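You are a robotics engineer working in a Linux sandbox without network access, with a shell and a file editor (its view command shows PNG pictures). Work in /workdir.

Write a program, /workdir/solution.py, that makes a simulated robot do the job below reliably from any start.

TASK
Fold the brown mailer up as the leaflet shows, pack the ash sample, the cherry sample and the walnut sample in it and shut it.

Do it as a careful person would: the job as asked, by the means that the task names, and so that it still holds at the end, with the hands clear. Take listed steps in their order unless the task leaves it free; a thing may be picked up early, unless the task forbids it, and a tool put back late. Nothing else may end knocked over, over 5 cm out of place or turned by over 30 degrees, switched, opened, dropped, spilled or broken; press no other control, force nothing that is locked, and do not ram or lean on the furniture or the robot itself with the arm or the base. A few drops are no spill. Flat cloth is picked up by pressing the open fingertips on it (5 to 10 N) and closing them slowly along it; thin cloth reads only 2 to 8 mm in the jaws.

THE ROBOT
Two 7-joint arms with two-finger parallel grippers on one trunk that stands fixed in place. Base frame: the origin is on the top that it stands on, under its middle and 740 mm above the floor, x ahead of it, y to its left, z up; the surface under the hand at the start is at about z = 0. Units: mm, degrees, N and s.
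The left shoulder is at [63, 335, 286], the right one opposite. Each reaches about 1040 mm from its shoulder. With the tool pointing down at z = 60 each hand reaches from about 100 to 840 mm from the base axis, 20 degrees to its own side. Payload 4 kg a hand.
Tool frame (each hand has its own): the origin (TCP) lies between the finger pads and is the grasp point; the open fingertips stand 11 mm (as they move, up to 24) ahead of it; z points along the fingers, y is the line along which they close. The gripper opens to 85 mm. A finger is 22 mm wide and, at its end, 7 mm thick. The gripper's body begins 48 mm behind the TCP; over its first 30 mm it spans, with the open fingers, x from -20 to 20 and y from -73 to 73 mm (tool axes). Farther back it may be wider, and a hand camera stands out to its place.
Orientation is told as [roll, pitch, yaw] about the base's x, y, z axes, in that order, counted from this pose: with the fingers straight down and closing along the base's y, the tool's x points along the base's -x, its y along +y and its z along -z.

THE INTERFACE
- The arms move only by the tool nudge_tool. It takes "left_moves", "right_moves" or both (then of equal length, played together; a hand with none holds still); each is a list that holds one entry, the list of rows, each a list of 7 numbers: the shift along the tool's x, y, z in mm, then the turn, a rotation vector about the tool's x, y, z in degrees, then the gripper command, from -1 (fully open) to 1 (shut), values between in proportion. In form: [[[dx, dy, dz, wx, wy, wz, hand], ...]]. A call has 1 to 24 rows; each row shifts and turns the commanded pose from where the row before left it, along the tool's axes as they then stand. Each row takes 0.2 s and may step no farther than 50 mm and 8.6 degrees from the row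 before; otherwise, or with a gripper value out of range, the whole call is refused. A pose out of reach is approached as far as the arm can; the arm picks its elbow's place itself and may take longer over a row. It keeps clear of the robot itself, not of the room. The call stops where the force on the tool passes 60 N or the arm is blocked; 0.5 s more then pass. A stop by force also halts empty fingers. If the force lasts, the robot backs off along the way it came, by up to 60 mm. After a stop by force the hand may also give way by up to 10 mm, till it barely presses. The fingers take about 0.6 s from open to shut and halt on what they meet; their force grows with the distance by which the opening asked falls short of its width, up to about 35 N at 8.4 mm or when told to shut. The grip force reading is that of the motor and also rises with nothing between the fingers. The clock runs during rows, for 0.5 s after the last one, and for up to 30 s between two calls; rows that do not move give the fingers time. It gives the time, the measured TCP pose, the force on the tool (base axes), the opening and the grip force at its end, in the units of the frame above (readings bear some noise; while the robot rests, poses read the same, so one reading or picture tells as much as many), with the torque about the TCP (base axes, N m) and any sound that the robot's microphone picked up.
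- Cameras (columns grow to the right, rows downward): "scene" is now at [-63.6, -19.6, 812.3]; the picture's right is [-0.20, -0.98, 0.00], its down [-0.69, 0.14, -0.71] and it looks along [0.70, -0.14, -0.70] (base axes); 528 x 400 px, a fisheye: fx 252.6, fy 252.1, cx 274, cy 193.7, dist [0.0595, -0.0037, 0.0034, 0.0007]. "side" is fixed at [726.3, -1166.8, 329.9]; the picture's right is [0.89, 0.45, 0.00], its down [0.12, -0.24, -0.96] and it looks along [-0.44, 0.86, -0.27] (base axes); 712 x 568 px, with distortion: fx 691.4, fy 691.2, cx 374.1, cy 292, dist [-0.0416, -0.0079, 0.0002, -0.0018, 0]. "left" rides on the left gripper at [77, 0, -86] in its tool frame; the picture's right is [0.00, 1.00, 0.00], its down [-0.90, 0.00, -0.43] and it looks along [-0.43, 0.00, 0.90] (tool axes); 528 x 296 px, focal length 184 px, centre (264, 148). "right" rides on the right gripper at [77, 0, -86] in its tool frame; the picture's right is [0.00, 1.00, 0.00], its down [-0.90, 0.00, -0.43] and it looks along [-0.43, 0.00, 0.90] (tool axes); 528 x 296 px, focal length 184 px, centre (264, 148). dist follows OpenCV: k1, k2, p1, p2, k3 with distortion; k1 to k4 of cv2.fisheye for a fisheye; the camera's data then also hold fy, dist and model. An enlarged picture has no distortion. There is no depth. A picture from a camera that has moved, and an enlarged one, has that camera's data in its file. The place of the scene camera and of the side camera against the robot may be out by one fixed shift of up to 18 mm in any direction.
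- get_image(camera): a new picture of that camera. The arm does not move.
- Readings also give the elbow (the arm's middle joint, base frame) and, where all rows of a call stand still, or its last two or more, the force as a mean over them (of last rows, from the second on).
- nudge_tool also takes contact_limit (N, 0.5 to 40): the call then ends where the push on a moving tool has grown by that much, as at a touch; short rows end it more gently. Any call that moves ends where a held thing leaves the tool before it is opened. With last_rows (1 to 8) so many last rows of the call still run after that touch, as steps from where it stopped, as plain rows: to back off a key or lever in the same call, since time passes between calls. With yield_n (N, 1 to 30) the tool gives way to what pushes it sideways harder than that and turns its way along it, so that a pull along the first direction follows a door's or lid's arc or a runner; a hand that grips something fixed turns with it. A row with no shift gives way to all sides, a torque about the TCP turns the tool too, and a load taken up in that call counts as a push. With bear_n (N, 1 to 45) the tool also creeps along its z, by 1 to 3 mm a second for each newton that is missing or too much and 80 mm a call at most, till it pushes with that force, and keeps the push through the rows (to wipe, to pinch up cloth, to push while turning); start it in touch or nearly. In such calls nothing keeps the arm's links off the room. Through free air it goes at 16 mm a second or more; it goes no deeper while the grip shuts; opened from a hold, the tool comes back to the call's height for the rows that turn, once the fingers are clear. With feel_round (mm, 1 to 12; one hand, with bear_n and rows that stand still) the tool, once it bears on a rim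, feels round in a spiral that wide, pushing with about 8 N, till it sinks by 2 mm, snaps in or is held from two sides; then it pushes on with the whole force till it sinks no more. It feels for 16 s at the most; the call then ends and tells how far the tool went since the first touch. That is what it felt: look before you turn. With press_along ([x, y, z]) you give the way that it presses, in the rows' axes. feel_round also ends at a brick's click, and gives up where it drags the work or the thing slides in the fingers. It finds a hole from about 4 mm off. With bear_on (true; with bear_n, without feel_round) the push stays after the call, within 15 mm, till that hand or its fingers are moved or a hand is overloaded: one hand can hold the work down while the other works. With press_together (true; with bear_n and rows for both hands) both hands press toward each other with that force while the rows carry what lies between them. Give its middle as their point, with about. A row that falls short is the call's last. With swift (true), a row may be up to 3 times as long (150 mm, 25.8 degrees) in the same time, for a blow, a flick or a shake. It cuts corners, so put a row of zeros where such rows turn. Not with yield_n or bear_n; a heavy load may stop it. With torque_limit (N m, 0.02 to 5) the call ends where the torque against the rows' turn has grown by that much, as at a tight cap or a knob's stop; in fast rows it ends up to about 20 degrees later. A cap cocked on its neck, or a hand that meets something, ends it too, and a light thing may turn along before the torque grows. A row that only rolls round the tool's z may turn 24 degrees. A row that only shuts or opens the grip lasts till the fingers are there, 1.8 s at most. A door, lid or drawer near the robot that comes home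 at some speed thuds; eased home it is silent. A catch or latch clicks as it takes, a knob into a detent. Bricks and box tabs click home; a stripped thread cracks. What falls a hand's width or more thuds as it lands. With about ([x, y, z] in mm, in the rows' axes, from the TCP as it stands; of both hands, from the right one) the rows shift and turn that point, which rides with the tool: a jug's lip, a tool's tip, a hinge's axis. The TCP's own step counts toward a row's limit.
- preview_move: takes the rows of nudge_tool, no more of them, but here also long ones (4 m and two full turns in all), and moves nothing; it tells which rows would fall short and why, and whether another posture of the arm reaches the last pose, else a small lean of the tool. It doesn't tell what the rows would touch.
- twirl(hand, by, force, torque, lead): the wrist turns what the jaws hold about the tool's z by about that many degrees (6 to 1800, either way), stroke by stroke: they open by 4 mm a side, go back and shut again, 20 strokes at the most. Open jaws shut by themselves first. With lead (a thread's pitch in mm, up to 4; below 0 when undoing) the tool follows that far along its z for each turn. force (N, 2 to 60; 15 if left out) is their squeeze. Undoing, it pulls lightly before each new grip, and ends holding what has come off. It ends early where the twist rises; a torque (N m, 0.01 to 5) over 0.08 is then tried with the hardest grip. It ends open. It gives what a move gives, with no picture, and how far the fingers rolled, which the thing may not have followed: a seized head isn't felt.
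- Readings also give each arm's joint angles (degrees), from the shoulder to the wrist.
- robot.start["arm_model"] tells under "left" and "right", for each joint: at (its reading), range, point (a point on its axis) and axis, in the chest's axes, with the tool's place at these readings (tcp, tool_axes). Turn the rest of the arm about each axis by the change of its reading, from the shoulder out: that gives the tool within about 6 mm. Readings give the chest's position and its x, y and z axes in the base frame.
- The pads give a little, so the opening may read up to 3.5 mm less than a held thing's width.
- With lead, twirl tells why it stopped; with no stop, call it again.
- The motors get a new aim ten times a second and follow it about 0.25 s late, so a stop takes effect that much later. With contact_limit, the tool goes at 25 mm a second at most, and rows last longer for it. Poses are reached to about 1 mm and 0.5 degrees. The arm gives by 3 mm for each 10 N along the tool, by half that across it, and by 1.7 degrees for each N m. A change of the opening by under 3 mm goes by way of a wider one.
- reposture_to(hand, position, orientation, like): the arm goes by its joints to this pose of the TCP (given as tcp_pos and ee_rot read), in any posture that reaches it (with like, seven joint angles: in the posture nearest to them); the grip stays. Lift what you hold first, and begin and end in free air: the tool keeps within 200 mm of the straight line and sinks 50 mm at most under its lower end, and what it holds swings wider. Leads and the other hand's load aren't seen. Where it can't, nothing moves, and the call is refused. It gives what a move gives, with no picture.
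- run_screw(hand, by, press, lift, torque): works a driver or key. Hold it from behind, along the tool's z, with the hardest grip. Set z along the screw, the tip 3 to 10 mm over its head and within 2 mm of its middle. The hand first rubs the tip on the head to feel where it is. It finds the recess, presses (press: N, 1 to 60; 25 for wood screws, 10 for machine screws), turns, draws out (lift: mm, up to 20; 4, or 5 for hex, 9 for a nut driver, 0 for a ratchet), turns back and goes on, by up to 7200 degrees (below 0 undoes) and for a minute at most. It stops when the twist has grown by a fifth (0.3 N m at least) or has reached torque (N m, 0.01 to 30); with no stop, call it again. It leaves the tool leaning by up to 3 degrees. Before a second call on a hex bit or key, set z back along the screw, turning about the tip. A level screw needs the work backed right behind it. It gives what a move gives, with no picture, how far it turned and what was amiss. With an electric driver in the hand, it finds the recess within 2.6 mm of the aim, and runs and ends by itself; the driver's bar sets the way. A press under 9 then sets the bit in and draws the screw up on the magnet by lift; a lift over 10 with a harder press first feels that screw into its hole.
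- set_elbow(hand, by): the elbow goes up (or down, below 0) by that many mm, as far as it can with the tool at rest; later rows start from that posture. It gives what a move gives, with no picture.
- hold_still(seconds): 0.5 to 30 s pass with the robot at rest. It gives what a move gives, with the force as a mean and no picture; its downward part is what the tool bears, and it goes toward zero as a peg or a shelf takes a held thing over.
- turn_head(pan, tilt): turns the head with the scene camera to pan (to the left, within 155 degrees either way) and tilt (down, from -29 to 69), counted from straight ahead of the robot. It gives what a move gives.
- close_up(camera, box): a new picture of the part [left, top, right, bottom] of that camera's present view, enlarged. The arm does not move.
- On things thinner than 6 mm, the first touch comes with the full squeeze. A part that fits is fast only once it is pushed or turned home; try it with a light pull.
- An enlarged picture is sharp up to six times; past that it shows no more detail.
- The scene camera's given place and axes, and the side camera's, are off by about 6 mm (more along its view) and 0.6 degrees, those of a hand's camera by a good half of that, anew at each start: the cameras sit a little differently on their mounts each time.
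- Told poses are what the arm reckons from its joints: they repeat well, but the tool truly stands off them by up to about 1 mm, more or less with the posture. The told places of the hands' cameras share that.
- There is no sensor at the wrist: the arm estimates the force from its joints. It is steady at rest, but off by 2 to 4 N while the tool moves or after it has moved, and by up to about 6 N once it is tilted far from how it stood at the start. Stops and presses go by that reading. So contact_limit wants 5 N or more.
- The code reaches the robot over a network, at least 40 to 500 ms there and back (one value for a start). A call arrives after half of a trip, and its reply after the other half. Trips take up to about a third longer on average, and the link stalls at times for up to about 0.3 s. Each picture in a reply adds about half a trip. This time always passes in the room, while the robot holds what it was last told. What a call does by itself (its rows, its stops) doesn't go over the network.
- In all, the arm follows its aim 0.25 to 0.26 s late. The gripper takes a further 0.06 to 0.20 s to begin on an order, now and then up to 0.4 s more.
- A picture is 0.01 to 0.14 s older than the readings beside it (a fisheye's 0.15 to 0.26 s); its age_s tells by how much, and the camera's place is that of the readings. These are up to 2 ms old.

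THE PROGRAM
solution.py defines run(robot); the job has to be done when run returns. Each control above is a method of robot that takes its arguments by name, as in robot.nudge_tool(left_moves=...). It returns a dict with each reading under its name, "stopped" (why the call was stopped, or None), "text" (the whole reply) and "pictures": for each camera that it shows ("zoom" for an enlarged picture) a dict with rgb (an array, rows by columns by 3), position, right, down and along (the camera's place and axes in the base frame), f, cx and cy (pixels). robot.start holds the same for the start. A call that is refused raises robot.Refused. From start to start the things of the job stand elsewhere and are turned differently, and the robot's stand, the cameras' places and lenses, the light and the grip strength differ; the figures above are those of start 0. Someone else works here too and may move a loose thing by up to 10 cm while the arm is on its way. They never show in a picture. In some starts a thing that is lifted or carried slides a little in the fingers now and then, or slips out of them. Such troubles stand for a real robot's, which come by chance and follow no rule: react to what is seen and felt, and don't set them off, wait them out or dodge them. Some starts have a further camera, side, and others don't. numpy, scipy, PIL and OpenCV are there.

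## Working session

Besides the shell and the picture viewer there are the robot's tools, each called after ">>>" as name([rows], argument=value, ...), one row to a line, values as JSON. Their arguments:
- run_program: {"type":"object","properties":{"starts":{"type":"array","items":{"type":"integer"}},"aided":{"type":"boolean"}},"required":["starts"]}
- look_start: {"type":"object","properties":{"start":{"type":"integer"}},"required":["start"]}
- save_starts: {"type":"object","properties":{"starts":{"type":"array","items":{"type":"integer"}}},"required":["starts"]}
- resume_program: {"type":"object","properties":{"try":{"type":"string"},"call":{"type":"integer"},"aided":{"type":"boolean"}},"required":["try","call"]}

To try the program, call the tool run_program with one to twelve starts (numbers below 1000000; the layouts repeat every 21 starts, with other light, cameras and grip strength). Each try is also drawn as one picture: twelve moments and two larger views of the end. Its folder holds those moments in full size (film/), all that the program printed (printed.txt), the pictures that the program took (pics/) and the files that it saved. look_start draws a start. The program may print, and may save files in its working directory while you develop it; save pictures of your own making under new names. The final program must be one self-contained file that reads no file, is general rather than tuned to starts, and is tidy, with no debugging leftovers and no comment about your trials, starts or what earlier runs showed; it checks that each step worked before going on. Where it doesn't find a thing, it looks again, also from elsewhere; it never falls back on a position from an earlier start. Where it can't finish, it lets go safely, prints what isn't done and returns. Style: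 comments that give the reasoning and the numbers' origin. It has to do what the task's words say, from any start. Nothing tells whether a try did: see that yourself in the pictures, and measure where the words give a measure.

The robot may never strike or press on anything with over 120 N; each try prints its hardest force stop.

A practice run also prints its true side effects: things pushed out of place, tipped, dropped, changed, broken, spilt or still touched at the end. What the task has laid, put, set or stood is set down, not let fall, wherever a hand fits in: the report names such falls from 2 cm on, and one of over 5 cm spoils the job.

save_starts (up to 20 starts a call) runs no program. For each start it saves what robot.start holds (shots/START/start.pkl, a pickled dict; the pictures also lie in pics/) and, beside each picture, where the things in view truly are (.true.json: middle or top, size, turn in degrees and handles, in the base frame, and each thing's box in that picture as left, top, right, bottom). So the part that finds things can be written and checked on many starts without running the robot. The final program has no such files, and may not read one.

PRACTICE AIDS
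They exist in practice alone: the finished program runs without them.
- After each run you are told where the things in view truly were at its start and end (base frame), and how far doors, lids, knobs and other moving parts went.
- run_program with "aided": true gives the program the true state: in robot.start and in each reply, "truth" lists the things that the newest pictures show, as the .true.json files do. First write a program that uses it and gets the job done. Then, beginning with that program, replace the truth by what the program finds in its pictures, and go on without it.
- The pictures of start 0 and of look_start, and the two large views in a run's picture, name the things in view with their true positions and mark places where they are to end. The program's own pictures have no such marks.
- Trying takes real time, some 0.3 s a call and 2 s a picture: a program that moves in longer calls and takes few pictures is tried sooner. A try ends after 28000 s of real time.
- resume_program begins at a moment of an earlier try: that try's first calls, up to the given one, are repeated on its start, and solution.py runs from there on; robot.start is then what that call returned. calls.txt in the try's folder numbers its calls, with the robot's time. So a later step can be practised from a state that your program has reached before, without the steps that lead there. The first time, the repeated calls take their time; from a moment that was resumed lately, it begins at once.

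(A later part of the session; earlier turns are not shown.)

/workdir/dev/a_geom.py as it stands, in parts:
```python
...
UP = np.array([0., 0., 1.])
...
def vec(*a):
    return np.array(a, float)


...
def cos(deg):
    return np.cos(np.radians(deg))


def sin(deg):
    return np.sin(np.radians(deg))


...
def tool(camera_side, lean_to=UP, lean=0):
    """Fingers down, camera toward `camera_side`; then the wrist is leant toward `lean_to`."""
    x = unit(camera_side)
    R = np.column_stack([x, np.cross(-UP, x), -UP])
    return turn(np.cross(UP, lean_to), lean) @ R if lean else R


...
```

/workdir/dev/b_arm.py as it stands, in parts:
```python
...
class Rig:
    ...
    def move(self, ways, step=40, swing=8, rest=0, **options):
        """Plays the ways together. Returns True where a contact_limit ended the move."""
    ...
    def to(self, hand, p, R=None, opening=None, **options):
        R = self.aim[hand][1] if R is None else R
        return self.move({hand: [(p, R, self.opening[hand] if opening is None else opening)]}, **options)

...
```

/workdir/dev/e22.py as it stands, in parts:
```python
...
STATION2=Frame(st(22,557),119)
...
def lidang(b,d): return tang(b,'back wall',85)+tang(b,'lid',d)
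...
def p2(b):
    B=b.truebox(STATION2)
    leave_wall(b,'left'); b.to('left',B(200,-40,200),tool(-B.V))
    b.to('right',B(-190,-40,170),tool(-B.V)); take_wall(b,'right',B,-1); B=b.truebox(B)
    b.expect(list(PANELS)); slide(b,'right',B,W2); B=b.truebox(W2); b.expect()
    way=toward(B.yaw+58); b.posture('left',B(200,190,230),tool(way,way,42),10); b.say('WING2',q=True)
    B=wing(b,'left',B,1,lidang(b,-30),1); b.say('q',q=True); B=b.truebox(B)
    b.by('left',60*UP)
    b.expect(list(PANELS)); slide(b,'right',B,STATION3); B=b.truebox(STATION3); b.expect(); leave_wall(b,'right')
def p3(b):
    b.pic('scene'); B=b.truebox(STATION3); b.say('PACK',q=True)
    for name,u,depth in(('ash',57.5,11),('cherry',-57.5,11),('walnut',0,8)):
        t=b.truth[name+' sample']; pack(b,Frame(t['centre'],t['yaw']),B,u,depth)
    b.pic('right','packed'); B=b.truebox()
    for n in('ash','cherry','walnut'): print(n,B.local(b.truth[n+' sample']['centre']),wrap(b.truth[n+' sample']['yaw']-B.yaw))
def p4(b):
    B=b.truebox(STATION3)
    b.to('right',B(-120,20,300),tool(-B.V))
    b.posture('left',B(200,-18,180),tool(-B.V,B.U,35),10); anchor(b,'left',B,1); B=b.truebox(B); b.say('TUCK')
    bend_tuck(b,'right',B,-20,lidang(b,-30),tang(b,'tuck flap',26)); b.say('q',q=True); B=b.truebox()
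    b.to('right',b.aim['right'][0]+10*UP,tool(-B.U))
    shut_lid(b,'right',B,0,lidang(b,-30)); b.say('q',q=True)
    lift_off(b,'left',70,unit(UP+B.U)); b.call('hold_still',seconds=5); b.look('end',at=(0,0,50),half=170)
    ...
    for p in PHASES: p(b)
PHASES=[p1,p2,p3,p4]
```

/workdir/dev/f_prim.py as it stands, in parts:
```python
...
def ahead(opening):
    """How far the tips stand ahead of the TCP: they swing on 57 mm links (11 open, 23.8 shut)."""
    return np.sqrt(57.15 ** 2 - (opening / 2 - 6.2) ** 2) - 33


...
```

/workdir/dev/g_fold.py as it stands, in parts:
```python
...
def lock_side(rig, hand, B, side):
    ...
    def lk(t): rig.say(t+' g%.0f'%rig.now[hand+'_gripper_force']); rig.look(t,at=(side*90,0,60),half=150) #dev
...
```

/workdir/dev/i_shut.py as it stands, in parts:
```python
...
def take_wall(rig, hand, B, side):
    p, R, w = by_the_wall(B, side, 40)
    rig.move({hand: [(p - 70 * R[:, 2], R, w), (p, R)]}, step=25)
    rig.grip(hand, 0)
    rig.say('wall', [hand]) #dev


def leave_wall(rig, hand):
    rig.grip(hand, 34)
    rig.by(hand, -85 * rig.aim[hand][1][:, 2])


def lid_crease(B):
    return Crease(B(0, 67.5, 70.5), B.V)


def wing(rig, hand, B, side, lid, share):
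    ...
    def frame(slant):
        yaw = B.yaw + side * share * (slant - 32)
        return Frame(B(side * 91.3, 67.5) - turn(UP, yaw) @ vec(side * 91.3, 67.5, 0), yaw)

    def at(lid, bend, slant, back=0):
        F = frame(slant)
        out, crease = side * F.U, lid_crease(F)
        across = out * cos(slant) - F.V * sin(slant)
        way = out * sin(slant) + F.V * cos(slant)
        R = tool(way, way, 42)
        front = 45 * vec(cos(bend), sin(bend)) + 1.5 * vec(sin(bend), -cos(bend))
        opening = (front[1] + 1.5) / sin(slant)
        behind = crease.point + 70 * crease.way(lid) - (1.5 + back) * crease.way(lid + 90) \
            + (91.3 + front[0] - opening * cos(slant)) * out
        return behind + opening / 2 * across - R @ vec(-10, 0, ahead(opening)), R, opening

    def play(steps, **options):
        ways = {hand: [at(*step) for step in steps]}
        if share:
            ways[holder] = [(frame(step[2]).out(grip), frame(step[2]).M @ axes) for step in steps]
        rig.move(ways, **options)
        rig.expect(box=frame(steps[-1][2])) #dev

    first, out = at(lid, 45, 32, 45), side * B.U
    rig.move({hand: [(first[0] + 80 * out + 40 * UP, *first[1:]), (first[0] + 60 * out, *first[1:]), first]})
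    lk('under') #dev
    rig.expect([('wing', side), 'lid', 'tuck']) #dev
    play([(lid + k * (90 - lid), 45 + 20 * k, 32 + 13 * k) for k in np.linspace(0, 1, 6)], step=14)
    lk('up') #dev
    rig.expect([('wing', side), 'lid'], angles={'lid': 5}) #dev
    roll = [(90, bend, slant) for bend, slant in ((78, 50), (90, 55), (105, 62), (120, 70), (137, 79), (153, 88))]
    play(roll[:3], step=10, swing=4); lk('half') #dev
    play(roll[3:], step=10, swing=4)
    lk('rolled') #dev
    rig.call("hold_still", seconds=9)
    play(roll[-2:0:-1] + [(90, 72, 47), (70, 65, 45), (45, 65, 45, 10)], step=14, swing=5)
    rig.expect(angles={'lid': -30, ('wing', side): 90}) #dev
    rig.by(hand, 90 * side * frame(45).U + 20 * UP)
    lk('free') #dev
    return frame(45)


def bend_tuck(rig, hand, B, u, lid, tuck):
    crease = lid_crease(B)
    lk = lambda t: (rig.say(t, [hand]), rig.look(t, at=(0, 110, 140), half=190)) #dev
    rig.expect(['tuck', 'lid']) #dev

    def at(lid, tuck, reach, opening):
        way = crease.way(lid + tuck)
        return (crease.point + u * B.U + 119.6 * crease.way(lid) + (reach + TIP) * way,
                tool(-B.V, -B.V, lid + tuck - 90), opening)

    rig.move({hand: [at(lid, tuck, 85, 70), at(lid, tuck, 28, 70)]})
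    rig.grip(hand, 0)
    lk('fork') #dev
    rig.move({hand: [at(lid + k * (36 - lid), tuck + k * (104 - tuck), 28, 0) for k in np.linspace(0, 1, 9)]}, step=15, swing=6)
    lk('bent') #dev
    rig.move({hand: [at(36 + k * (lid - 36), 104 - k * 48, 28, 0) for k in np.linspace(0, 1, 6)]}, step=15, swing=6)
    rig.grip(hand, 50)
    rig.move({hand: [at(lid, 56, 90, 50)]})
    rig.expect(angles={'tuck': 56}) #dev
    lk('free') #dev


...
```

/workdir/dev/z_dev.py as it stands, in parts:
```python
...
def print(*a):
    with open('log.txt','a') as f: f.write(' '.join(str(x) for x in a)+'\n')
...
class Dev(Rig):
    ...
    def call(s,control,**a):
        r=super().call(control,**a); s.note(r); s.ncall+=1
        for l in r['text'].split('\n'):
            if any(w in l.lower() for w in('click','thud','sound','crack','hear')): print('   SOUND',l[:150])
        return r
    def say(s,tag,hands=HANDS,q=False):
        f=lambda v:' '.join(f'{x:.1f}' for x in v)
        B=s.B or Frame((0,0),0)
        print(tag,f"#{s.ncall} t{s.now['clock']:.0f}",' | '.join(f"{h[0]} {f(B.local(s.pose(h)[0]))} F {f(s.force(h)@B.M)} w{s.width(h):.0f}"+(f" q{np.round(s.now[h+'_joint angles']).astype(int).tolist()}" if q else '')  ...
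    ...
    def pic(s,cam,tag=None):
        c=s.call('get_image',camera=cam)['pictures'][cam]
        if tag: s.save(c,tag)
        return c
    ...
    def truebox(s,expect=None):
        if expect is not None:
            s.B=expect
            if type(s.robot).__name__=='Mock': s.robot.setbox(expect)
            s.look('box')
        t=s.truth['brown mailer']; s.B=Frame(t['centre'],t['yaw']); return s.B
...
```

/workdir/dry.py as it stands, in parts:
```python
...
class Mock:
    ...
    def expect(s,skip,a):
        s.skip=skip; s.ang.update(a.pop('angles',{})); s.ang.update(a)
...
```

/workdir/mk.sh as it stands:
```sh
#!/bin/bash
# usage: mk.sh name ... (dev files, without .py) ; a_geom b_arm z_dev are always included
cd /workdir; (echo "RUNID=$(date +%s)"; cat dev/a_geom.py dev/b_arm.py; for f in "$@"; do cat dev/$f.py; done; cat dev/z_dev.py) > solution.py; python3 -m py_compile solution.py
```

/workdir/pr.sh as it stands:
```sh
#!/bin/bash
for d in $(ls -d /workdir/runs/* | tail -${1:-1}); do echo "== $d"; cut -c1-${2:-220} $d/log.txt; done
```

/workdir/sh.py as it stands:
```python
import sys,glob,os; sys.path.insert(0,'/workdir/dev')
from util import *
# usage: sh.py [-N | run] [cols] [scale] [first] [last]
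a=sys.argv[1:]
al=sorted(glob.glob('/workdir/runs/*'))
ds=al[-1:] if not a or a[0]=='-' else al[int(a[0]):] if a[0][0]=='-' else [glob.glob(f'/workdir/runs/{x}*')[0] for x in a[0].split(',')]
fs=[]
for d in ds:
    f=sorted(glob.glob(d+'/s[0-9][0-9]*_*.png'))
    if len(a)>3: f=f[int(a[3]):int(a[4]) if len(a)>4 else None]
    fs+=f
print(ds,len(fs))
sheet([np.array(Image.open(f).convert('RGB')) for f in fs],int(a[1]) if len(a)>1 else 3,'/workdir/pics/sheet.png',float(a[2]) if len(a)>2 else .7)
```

```bash
cd /workdir && python3 - <<'EOF'
s=open('dev/i_shut.py').read()
a=s.index('    def at(lid, bend, slant, back=0):'); b=s.index('    def play(')
s=s[:a]+'''    def at(lid, bend, slant):
        F = frame(slant)
        out, crease = side * F.U, lid_crease(F)
        across = out * cos(slant) - F.V * sin(slant)
        way = out * sin(slant) + F.V * cos(slant)
        R = tool(way, way, 42)
        radius, height = np.interp(bend, (45, 78), (48, 45)), np.interp(bend, (45, 78), (62, 70))
        aside, forward = radius * vec(cos(bend), sin(bend)) + 1.5 * vec(sin(bend), -cos(bend))
        opening = max((forward + 1.5) / sin(slant), 60 * (bend < 60))
        front = crease.point + height * crease.way(lid) + forward * crease.way(lid + 90) + (91.3 + aside) * out
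        return front - opening / 2 * across - R @ vec(-10, 0, ahead(opening)), R, opening

'''+s[b:]
a=s.index('    first, out = at(lid, 45, 32, 45)'); b=s.index("    lk('up')")
s=s[:a]+'''    first, out = at(lid, -25, 32), side * B.U
    rig.move({hand: [(first[0] + 70 * out + 40 * UP, *first[1:]), (first[0] + 50 * out, *first[1:]), first]})
    lk('under') #dev
    rig.expect([('wing', side), 'lid', 'tuck']) #dev
    play([(lid + 5, 10, 32), (lid + 10, 30, 32), (lid + 12, 45, 34)], step=14); lk('broken') #dev
    play([(lid + 12 + k * (78 - lid), 45 + 20 * k, 34 + 11 * k) for k in np.linspace(.2, 1, 5)], step=14)
'''+s[b:]
s=s.replace("(70, 65, 45), (45, 65, 45, 10)]","(70, 65, 45), (50, 55, 45)]").replace("rig.expect(angles={'lid': -30, ('wing', side): 90})","rig.expect(angles={'lid': -10, ('wing', side): 90})")
open('dev/i_shut.py','w').write(s)
s=open('dev/e22.py').read()
a=s.index('def p1'); b=s.index('def p2')
s=s[:a]+'''def p0(b):
    B=b.truebox(STATION2); b.opening['left']=10; b.opening['right']=0
    lock_side(b,'left',B,1)
    b.move({'right':[(B(-60,-50,170),tool(-B.V))]})
    leave_wall(b,'left'); b.expect(); b.to('left',B(260,-40,170),tool(-B.V))
def p1(b):
    B=b.truebox(STATION2)
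    b.to('right',B(-260,20,170),tool(-B.U,-B.U,15))
    b.to('left',B(130,-60,170)); take_wall(b,'left',B,1); B=b.truebox(B); b.say('WING1',q=True)
    wing(b,'right',B,-1,lidang(b,-44),0); b.say('q',q=True); B=b.truebox()
'''+s[b:]
s=s.replace("b.pic('scene'); B=b.truebox(STATION3); b.say('PACK'","b.pic('scene'); B=b.truebox(STATION2); b.say('PACK'").replace('[p1,p2,p3,p4]','[p0,p3,p1,p2,p4]').replace('lidang(b,-30)','lidang(b,-10)')
s=s.replace("b.to('right',B(-120,20,300),tool(-B.V))","b.move({'right':[(B(-130,-60,330),tool(-B.V))]})")
open('dev/e22.py','w').write(s)
EOF
./mk.sh c_blank h_model d_steer f_prim g_fold i_shut e22;  (R=3 timeout 400 python3 dry.py 17 1 |cut -c1-250 >/tmp/a & C=18-150 timeout 400 python3 dry.py 17 1 |grep -v 'front ear' |cut -c1-200 >/tmp/b; wait); cat /tmp/a /tmp/b; python3 sh.py - 4 .55 5 18
```

```text
ok
calls 139 clock 196 elbow s max 254
WORST (joint+20, wall-30) left arm right 23 #8; hand hand 16 #9; right joint 26 #123
#20 p0/leave_wall left arm right 23
#30 p3/pack r link (top, 1) 7; r link (inner, 1) 6
#41 p3/pack r link (top, -1) 7; r link (inner, -1) 6
#70 p1/wing/play r link tuck 1
#73 p1/wing/play r link tuck 3
DRY call 121 right margin 1 err 0 elbow s -65 [ 436. -437.  272.] [-20.  44. -19.  63.  15. 116.   2.] wrist dist 628
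#131 p4/shut_lid r tip front 6
ok
calls 139 clock 196 elbow s max 254
['/workdir/runs/044_start17'] 13
```

View /workdir/pics/sheet.png

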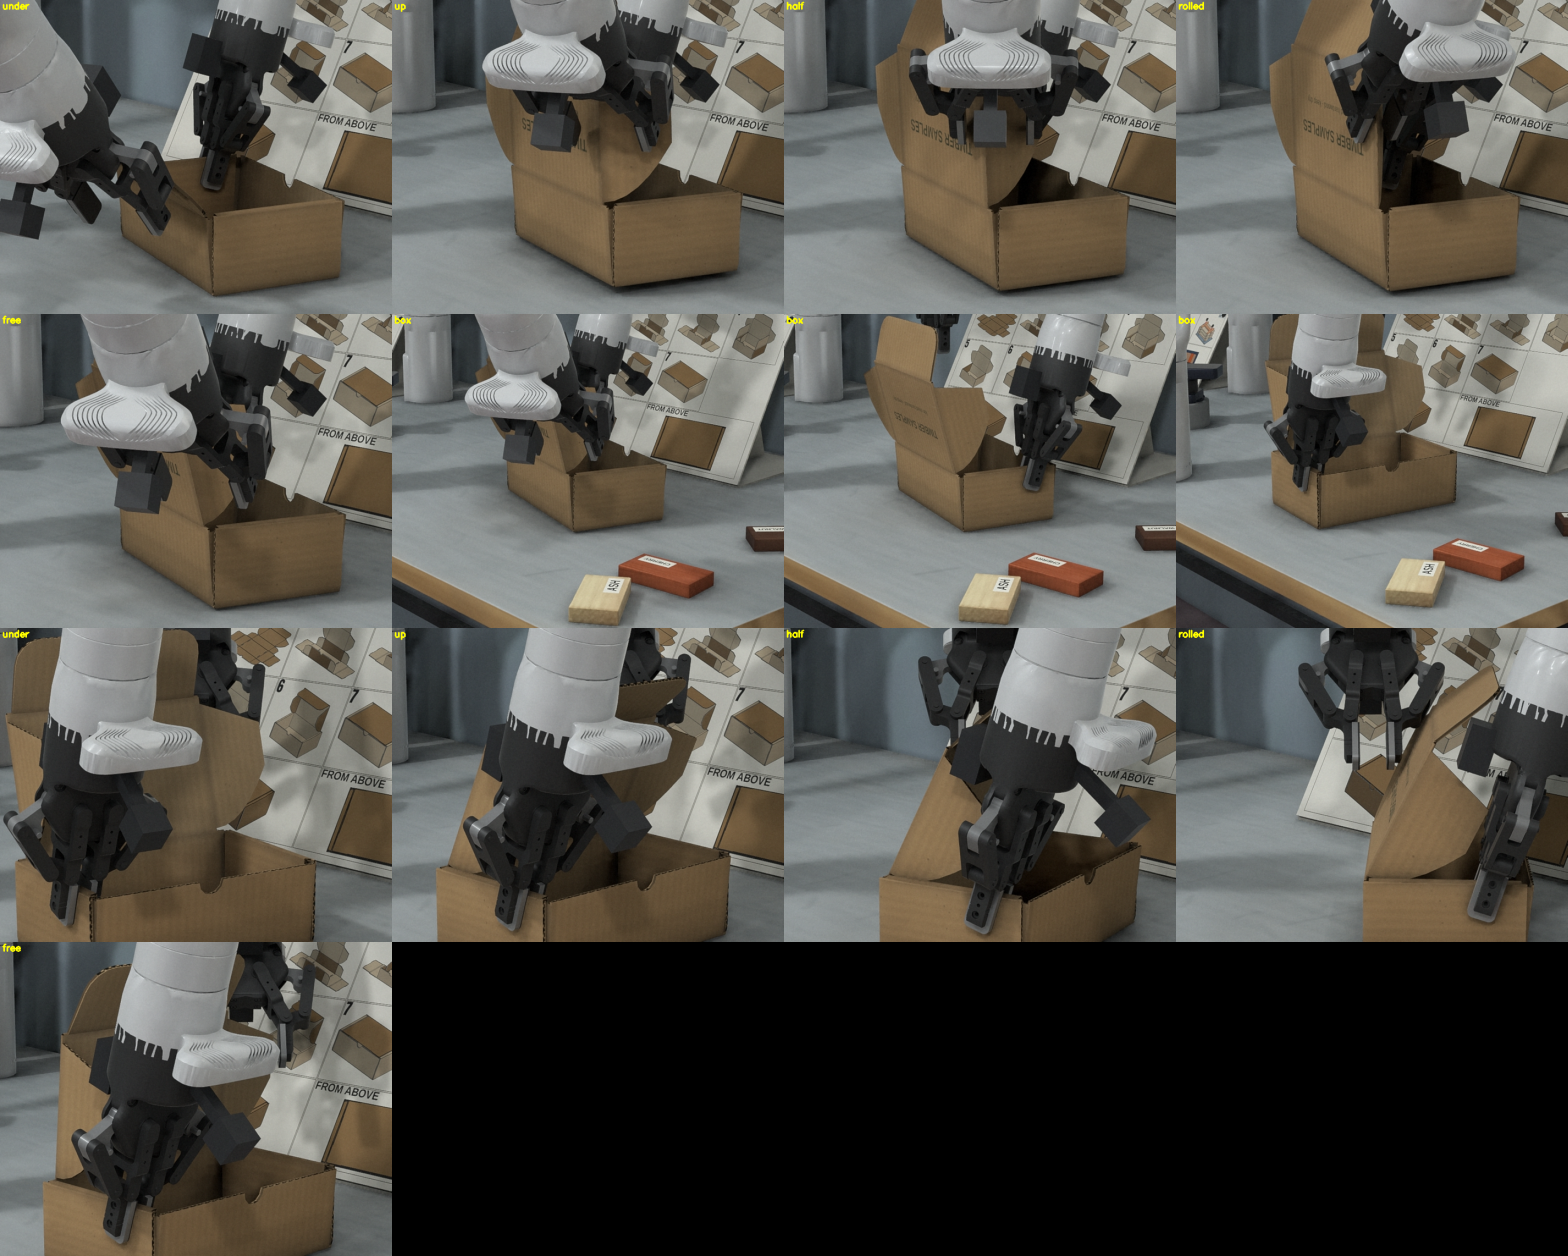

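```bash
cd /workdir && python3 - <<'EOF'
s=open('dev/i_shut.py').read()
s=s.replace("lid + k * (36 - lid)","lid + k * (29 - lid)").replace("at(36 + k * (lid - 36), 104 - k * 48","at(29 + k * 21, 104 - k * 48").replace("at(lid, 56, 90, 50)","at(50, 56, 90, 50)")
open('dev/i_shut.py','w').write(s)
s=open('dev/z_dev.py').read()
s=s.replace("        for l in r['text'].split('\\n'):","        if r.get('stopped') or 'out of reach' in r['text']: print('   STOP',control,r['text'][:260].replace('\\n',' '))\n        for l in r['text'].split('\\n'):")
open('dev/z_dev.py','w').write(s)
EOF
./mk.sh c_blank h_model d_steer f_prim g_fold i_shut e22; timeout 200 python3 dry.py 17 1; grep -n reposture runs/044_start17/calls.txt | tail -2 | cut -c1-600
```

```text
ok
calls 139 clock 194 elbow s max 254
230:230 461.6 s reposture_to
286:286 566.0 s reposture_to
```

>>> resume_program(try="042_start17", call=191, aided=true)

```text
start 17: the program ran to its end; ended at 634 s after 133 calls; force stops 0; side effects: sample box flap is still touched; picture: runs/045_start17/film.png
truly, at the start (base frame, mm): brown mailer middle [282.0, -366.0, 2.0], turned -170.0 degrees; ash sample middle [453.0, -730.0, 8.0], turned 83.0 degrees; brown mailer inside top [282.0, -370.0, 3.0], turned -170.0 degrees; cherry sample middle [518.0, -658.0, 8.0], turned 145.0 degrees; walnut sample middle [663.0, -526.0, 8.0], turned -173.0 degrees; leaflet middle [531.0, -78.0, 133.0], turned -41.0 degrees; brown mailer left lid wing middle [432.0, -532.0, 2.0], turned to 0.0 degrees (shut 90.0, open 0.0); brown mailer left front ear middle [390.0, -249.0, 2.0], turned to -0.0 degrees (shut 90.0, open 0.0); brown mailer lid middle [316.0, -553.0, 2.0], turned to 0.0 degrees (shut 90.0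, open 0.0); brown mailer left back ear middle [424.0, -436.0, 2.0], turned to 0.0 degrees (shut 90.0, open 0.0); brown mailer tuck flap middle [333.0, -642.0, 2.0], turned to -0.0 degrees (shut 90.0, open 0.0); brown mailer back wall middle [299.0, -460.0, 2.0], turned to -0.0 degrees (shut 90.0, open 0.0); brown mailer front wall middle [264.0, -272.0, 2.0], turned to 0.0 degrees (shut 90.0, open 0.0); brown mailer left outer wall middle [417.0, -341.0, 2.0], turned to 0.0 degrees (shut 90.0, open 0.0); brown mailer right lid wing middle [200.0, -575.0, 2.0], turned to 0.0 degrees (shut 90.0, open 0.0); brown mailer left wall top middle [455.0, -334.0, 2.0], turned to 0.0 degrees (shut 90.0, open 0.0)
truly, at the end (base frame, mm): brown mailer middle [461.0, -426.0, 2.0], turned 90.0 degrees; ash sample middle [452.0, -364.0, 11.0], turned -178.0 degrees; brown mailer inside top [457.0, -426.0, 3.0], turned 90.0 degrees; cherry sample middle [456.0, -496.0, 11.0], turned 180.0 degrees; walnut sample middle [454.0, -431.0, 11.0], turned -179.0 degrees; brown mailer tuck flap middle [538.0, -426.0, 116.0], turned to 37.9 degrees (shut 90.0, open 0.0); brown mailer right lid wing middle [447.0, -315.0, 113.0], turned to -44.6 degrees (shut 90.0, open 0.0); brown mailer lid middle [454.0, -426.0, 97.0], turned to 63.5 degrees (shut 90.0, open 0.0); brown mailer right wall top middle [461.0, -326.0, 71.0], turned to 81.7 degrees (shut 90.0, open 0.0); brown mailer front wall middle [525.0, -426.0, 36.0], turned to 85.0 degrees (shut 90.0, open 0.0); brown mailer right outer wall middle [461.0, -322.0, 36.0], turned to 89.6 degrees (shut 90.0, open 0.0); brown mailer right front ear middle [498.0, -326.0, 37.0], turned to 89.5 degrees (shut 90.0, open 0.0); brown mailer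 right inner wall middle [461.0, -330.0, 38.0], turned to 97.6 degrees (shut 90.0, open 0.0); brown mailer right back ear middle [428.0, -326.0, 34.0], turned to 89.6 degrees (shut 90.0, open 0.0); brown mailer left wall top middle [460.0, -526.0, 71.0], turned to 88.9 degrees (shut 90.0, open 0.0); brown mailer left lid wing middle [450.0, -543.0, 104.0], turned to -16.4 degrees (shut 90.0, open 0.0)
truly, parts that move: brown mailer left lid wing turns from 90 (shut) to 0 (open) degrees: 0 at the start, -23.1 to 14.8 on the way, -16.4 at the end; brown mailer left front ear turns from 90 (shut) to 0 (open) degrees: -0 at the start, -0 to 89.9 on the way, 89.5 at the end; brown mailer lid turns from 90 (shut) to 0 (open) degrees: 0 at the start, -54 to 87.1 on the way, 63.5 at the end; brown mailer left back ear turns from 90 (shut) to 0 (open) degrees: 0 at the start, 0 to 89.8 on the way, 89.6 at the end; brown mailer tuck flap turns from 90 (shut) to 0 (open) degrees: -0 at the start, -0 to 76.6 on the way, 37.9 at the end; brown mailer back wall turns from 90 (shut) to 0 (open) degrees: -0 at the start, -0 to 91.1 on the way, 90.7 at the end; brown mailer front wall turns from 90 (shut) to 0 (open) degrees: 0 at the start, 0 to 85.1 on the way, 85 at the end; brown mailer left outer wall turns from 90 (shut) to 0 (open) degrees: 0 at the start, 0 to 90.3 on the way, 89.7 at the end
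```

```bash
cd /workdir; ./pr.sh 1 230 | sed -E 's/ (Rout|Lout|Rfroear|Lfroear|Rbacear|Lbacear|Linn|Rinn)=[-0-9]+\??//g' | cut -c1-200; python3 sh.py - 5 .45 3
```

```text
== /workdir/runs/045_start17
  > box Rtop=55 Ltop=84 bac=85 | box -3 -0 2 yaw 1 tilt 0
pinch g4 #2 t390 l 99.2 30.7 50.2 F 0.8 -0.8 2.5 w12 | r -51.4 0.2 108.2 F -0.6 -0.3 0.3 w0
  > pinch Rtop=55 Ltop=84 bac=85 | box 0 0 2 yaw 0 tilt 0
   SOUND heard: click, click
press20 g1 #6 t398 l 99.1 30.4 49.3 F 0.4 0.1 -0.9 w10 | r 94.0 -59.0 96.2 F -1.0 0.7 20.6 w0
  > press20 Rtop=81 Ltop=84 bac=85 fro=85 lid=-43 | box -0 -1 2 yaw 0 tilt 1
  > box Rtop=80 Ltop=84 bac=85 fro=85 lid=-43 | box -4 -1 2 yaw 1 tilt 0
PACK #15 t407 l 261.1 -40.0 168.8 F 0.4 -0.3 0.0 w34 q[59, 37, -3, 81, 2, 62, -93] | r -59.4 -49.5 169.1 F 0.1 -1.4 0.8 w0 q[-19, 26, -12, 101, 6, 54, 34]
gripped #18 t415 r -322.4 138.9 23.3 F -0.6 -1.4 -0.9 w48
down #21 t423 r 28.2 6.0 32.8 F 1.1 0.4 14.4 w48
  > packed Rtop=80 Ltop=84 bac=85 fro=85 lid=-43 | box 4 -0 2 yaw -2 tilt 0
gripped #30 t437 r -292.8 46.4 23.2 F -0.9 -0.8 0.2 w48
down #33 t443 r -28.1 5.9 26.7 F -0.8 -1.4 0.2 w48
  > packed Rtop=80 Ltop=84 bac=85 fro=85 lid=-43 | box 4 -0 2 yaw -2 tilt 0
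gripped #41 t458 r -250.8 -144.7 26.1 F 0.6 -2.2 0.8 w48
down #44 t464 r -0.2 5.8 30.1 F -0.9 -0.5 0.7 w48
  > packed Rtop=80 Ltop=83 bac=85 fro=85 lid=-43 | box 4 -0 2 yaw -2 tilt 0
ash [61.   8.3 11. ] 92.0
cherry [-70.6   3.6  11. ] 90.0
walnut [-4.8  5.9 11. ] 92.0
  > box Rtop=80 Ltop=83 bac=85 fro=85 lid=-43 | box 1 -1 2 yaw -1 tilt 0
wall #53 t477 l 99.2 -34.7 65.8 F -0.9 -1.8 -0.1 w10
  > box Rtop=79 Ltop=83 bac=85 fro=85 lid=-43 | box -1 0 2 yaw 0 tilt 0
WING1 #54 t477 l 100.1 -35.2 65.8 F -0.9 -1.8 -0.1 w10 q[51, 69, -10, 35, -8, 78, -81] | r -259.2 19.7 166.8 F -1.7 -0.8 0.5 w53 q[-31, 48, 12, 62, -15, 86, -19]
under #55 t480 l 100.0 -35.2 65.8 F -0.9 -1.7 0.7 w10 | r -119.9 161.5 100.9 F -2.4 0.1 0.9 w61
  > under Rtop=79 Ltop=83? bac=85 fro=85 lid=-43 tuc=26 | box 0 0 2 yaw 0 tilt 0
broken #57 t482 l 100.1 -36.2 65.7 F 1.2 -3.6 -0.3 w10 | r -113.0 111.4 145.0 F -3.0 2.0 -0.2 w61
  > broken Rtop=79 Ltop=83 bac=85? fro=85 lid=-13 Llidwin=15 tuc=26 | box -1 -2 4 yaw 1 tilt 1
up #59 t485 l 100.1 -35.8 65.8 F -0.9 -4.0 -0.3 w10 | r -105.7 61.7 142.9 F -2.8 2.8 1.6 w61
  > up Rtop=79 Ltop=83 bac=85? fro=85 lid=28 Llidwin=9 tuc=26? | box -0 -2 2 yaw 1 tilt 0
half #61 t487 l 100.7 -36.8 65.8 F 1.2 -4.1 0.0 w10 | r -91.0 57.4 147.3 F -4.3 3.8 3.2 w52
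  > half Rtop=79 Ltop=83 bac=85? fro=85 lid=27 Llidwin=3 tuc=26? | box -0 -4 2 yaw 2 tilt 0
rolled #63 t490 l 99.9 -35.7 65.8 F 0.8 -3.2 1.9 w10 | r -76.0 58.1 149.4 F -1.9 -0.7 1.3 w23
  > rolled Rtop=79 Ltop=83 bac=85? fro=85 lid=24 Llidwin=4 tuc=26 | box -0 -2 2 yaw 1 tilt 0
free #67 t505 l 99.8 -35.9 65.8 F -0.1 -2.1 1.3 w10 | r -202.8 115.1 168.8 F -0.5 0.8 -0.2 w60
  > free Rtop=79 Ltop=83 bac=91 fro=85 lid=5 Llidwin=3 tuc=26? | box -0 -1 2 yaw 0 tilt 0
q #68 t505 l 99.8 -35.9 65.8 F -0.1 -2.1 1.3 w10 q[51, 69, -10, 35, -8, 78, -81] | r -202.8 115.1 168.8 F -0.5 0.8 -0.2 w60 q[-53, 46, 12, 80, -36, 90, -32]
  > box Rtop=79 Ltop=83 bac=91 fro=85 lid=5 Llidwin=3 tuc=26? | box -1 -2 2 yaw -1 tilt 0
wall #75 t517 r -99.3 -35.1 64.1 F -0.8 -2.3 1.5 w10
  > box Rtop=78 Ltop=82 bac=91 fro=85 lid=4 Llidwin=3 tuc=26? | box 1 -0 2 yaw 0 tilt 0
  > box Rtop=78? Ltop=82 bac=91 fro=85 lid=4 Llidwin=3 tuc=26 | box -0 0 2 yaw 0 tilt 0
WING2 #79 t528 l 199.8 189.8 229.5 F 0.3 -2.7 0.2 w34 q[52, 30, 17, 99, -68, 41, -84] | r -99.8 -35.0 65.2 F 1.3 -1.1 1.2 w10 q[-36, 36, 8, 113, -10, 49, -2]
under #80 t530 l 118.4 116.7 141.5 F 1.3 -1.7 0.7 w60 | r -99.9 -34.9 65.1 F 1.4 -0.5 1.4 w10
  > under Rtop=78 Ltop=82 bac=91? fro=85 lid=4 Llidwin=3 tuc=26? | box 0 0 2 yaw 0 tilt 0
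broken #82 t533 l 114.3 50.7 127.5 F 3.8 1.2 2.0 w62 | r -101.9 -36.0 64.9 F -2.6 -2.8 0.4 w10
  > broken Rtop=83 Ltop=82 Rlidwin=14 bac=91? fro=85 lid=4? Llidwin=3 tuc=26? | box -1 -5 2 yaw -2 tilt 0
up #84 t536 l 105.0 61.5 144.8 F -0.0 -1.6 1.7 w61 | r -100.2 -35.4 64.9 F 0.7 -1.3 0.1 w10
  > up Rtop=82 Ltop=82 Rlidwin=5 bac=91? fro=85 lid=25 Llidwin=3 tuc=26? | box 0 -3 2 yaw -1 tilt 0
half #86 t539 l 87.3 57.2 149.5 F 1.0 0.7 4.1 w52 | r -100.0 -36.4 64.5 F -0.8 -3.5 0.2 w10
  > half Rtop=82 Ltop=82 bac=91? fro=85 lid=26 Llidwin=3 tuc=26? | box 1 -5 2 yaw -2 tilt 0
rolled #88 t542 l 74.4 58.4 151.2 F -0.4 -1.1 1.4 w23 | r -100.7 -35.5 64.3 F -0.3 -1.6 0.6 w10
  > rolled Rtop=82 Ltop=82 Rlidwin=2 bac=91? fro=85 lid=24 Llidwin=3 tuc=26 | box -0 -2 2 yaw -1 tilt 0
free #92 t558 l 202.1 116.3 170.4 F -0.4 -3.1 0.2 w61 | r -99.3 -35.4 64.5 F 0.9 -1.8 0.6 w10
  > free Rtop=82? Ltop=82 bac=91 fro=85 lid=5 Llidwin=3 tuc=26? | box 1 -1 2 yaw 0 tilt 0
q #93 t558 l 202.1 116.3 170.4 F -0.4 -3.1 0.2 w61 q[53, 40, 16, 93, -74, 39, -79] | r -99.3 -35.4 64.5 F 0.9 -1.8 0.6 w10 q[-33, 39, 7, 104, -6, 54, 2]
  > box Rtop=82? Ltop=82 bac=91 fro=85 lid=5 Llidwin=3 tuc=26? | box 1 -1 2 yaw 0 tilt 0
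  > box Rtop=82 Ltop=81 bac=91 fro=85 lid=5 Llidwin=3 tuc=26? | box -1 -0 2 yaw 0 tilt 0
  > box Rtop=82 Ltop=80 bac=91? fro=85 lid=5 Llidwin=3 tuc=26 | box -1 -0 2 yaw 0 tilt 0
anchor #105 t579 l 112.4 -20.3 90.3 F 8.1 2.7 20.9 w0
  > box Rtop=82 Ltop=80 bac=91 fro=85 lid=5 Llidwin=3? tuc=26 | box -4 -2 2 yaw 0 tilt 0
TUCK #106 t579 l 116.4 -18.3 90.3 F 8.1 2.7 20.9 w0 | r -127.8 -58.0 326.5 F 0.0 -1.1 0.2 w34
fork #108 t584 r -20.4 27.0 230.3 F 1.3 -1.3 -0.1 w0
  > fork Rtop=82 Ltop=80? bac=91 fro=85 lid=-5 Llidwin=3 tuc=38 | box -1 -0 2 yaw -1 tilt 0
bent #110 t588 r -20.0 135.5 163.2 F 1.8 -3.0 0.9 w0
  > bent Rtop=82 Ltop=80? bac=91 fro=85 lid=-54 Llidwin=3 tuc=31 | box -1 -0 2 yaw -1 tilt 0
free #114 t593 r -19.8 112.1 268.4 F 1.0 -1.2 -1.4 w50
  > free Rtop=82 Ltop=80? bac=91 fro=85 lid=-17 Llidwin=3 tuc=29 | box -2 1 2 yaw -1 tilt 0
q #115 t593 l 114.7 -19.2 90.4 F 4.5 2.0 23.6 w0 q[52, 58, 10, 66, -54, 40, -10] | r -19.8 112.1 268.4 F 1.0 -1.2 -1.4 w50 q[-20, 14, -3, 99, 5, 82, 15]
forward #118 t602 r 0.1 17.8 218.4 F 0.7 -0.2 1.8 w30
  > forward Rtop=82 Ltop=80? bac=91 fro=85 lid=20 Llidwin=3 tuc=39 | box 0 -1 2 yaw 0 tilt 0
curled #120 t606 r -0.4 -26.4 141.8 F 2.2 -0.2 18.4 w67
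  > curled Rtop=82 Ltop=83 Rlidwin=-30 bac=91? fro=85 lid=42 Llidwin=-5 tuc=76 | box 0 -1 2 yaw 0 tilt 0
entered #122 t608 r -0.5 -41.4 113.6 F 0.7 -7.8 8.7 w66
  > entered Rtop=82 Ltop=88 Rlidwin=-74 bac=91? fro=85 lid=62 Llidwin=-5? tuc=68 | box 0 -1 2 yaw 0 tilt 0
rear radius 78 #123 t608 r -0.5 -41.4 113.6 F 0.7 -7.8 8.7 w66
pressed #124 t612 r -0.2 -54.3 78.6 F 1.9 1.5 18.7 w84
  > pressed Rtop=82 Ltop=89 Rlidwin=-78 bac=91? fro=85 lid=87 Llidwin=-5? tuc=27 | box 0 -1 2 yaw 0 tilt 0
   STOP nudge_tool clock: 623.4 left_tcp_pos: [482.0, -308.3, 90.1] left_ee_rot: [36.8, 0.4, 179.8] left_wrist_force: [-1.2, 5.5, 23.4] left_still pressing with: 25 left_ft_torque: [-0.32, 0.25, -0.12
shut #128 t625 r 0.2 -51.6 133.3 F 1.0 -0.2 -0.6 w80
  > shut Rtop=82 Ltop=89 Rlidwin=-78 bac=91? fro=85 lid=75 Llidwin=-23 tuc=36 | box -1 -1 2 yaw 0 tilt 0
q #129 t625 l 116.0 -18.9 90.3 F 5.4 1.8 23.5 w0 q[51, 58, 10, 66, -54, 40, -10] | r 0.2 -51.6 133.3 F 1.0 -0.2 -0.6 w80 q[-8, 37, 4, 89, -1, 62, -78]
  > end Rtop=82 Ltop=89 Rlidwin=-45 bac=91? fro=85 lid=64 Llidwin=-16 tuc=38 | box -2 -0 2 yaw 1 tilt 0
['/workdir/runs/045_start17'] 35
```

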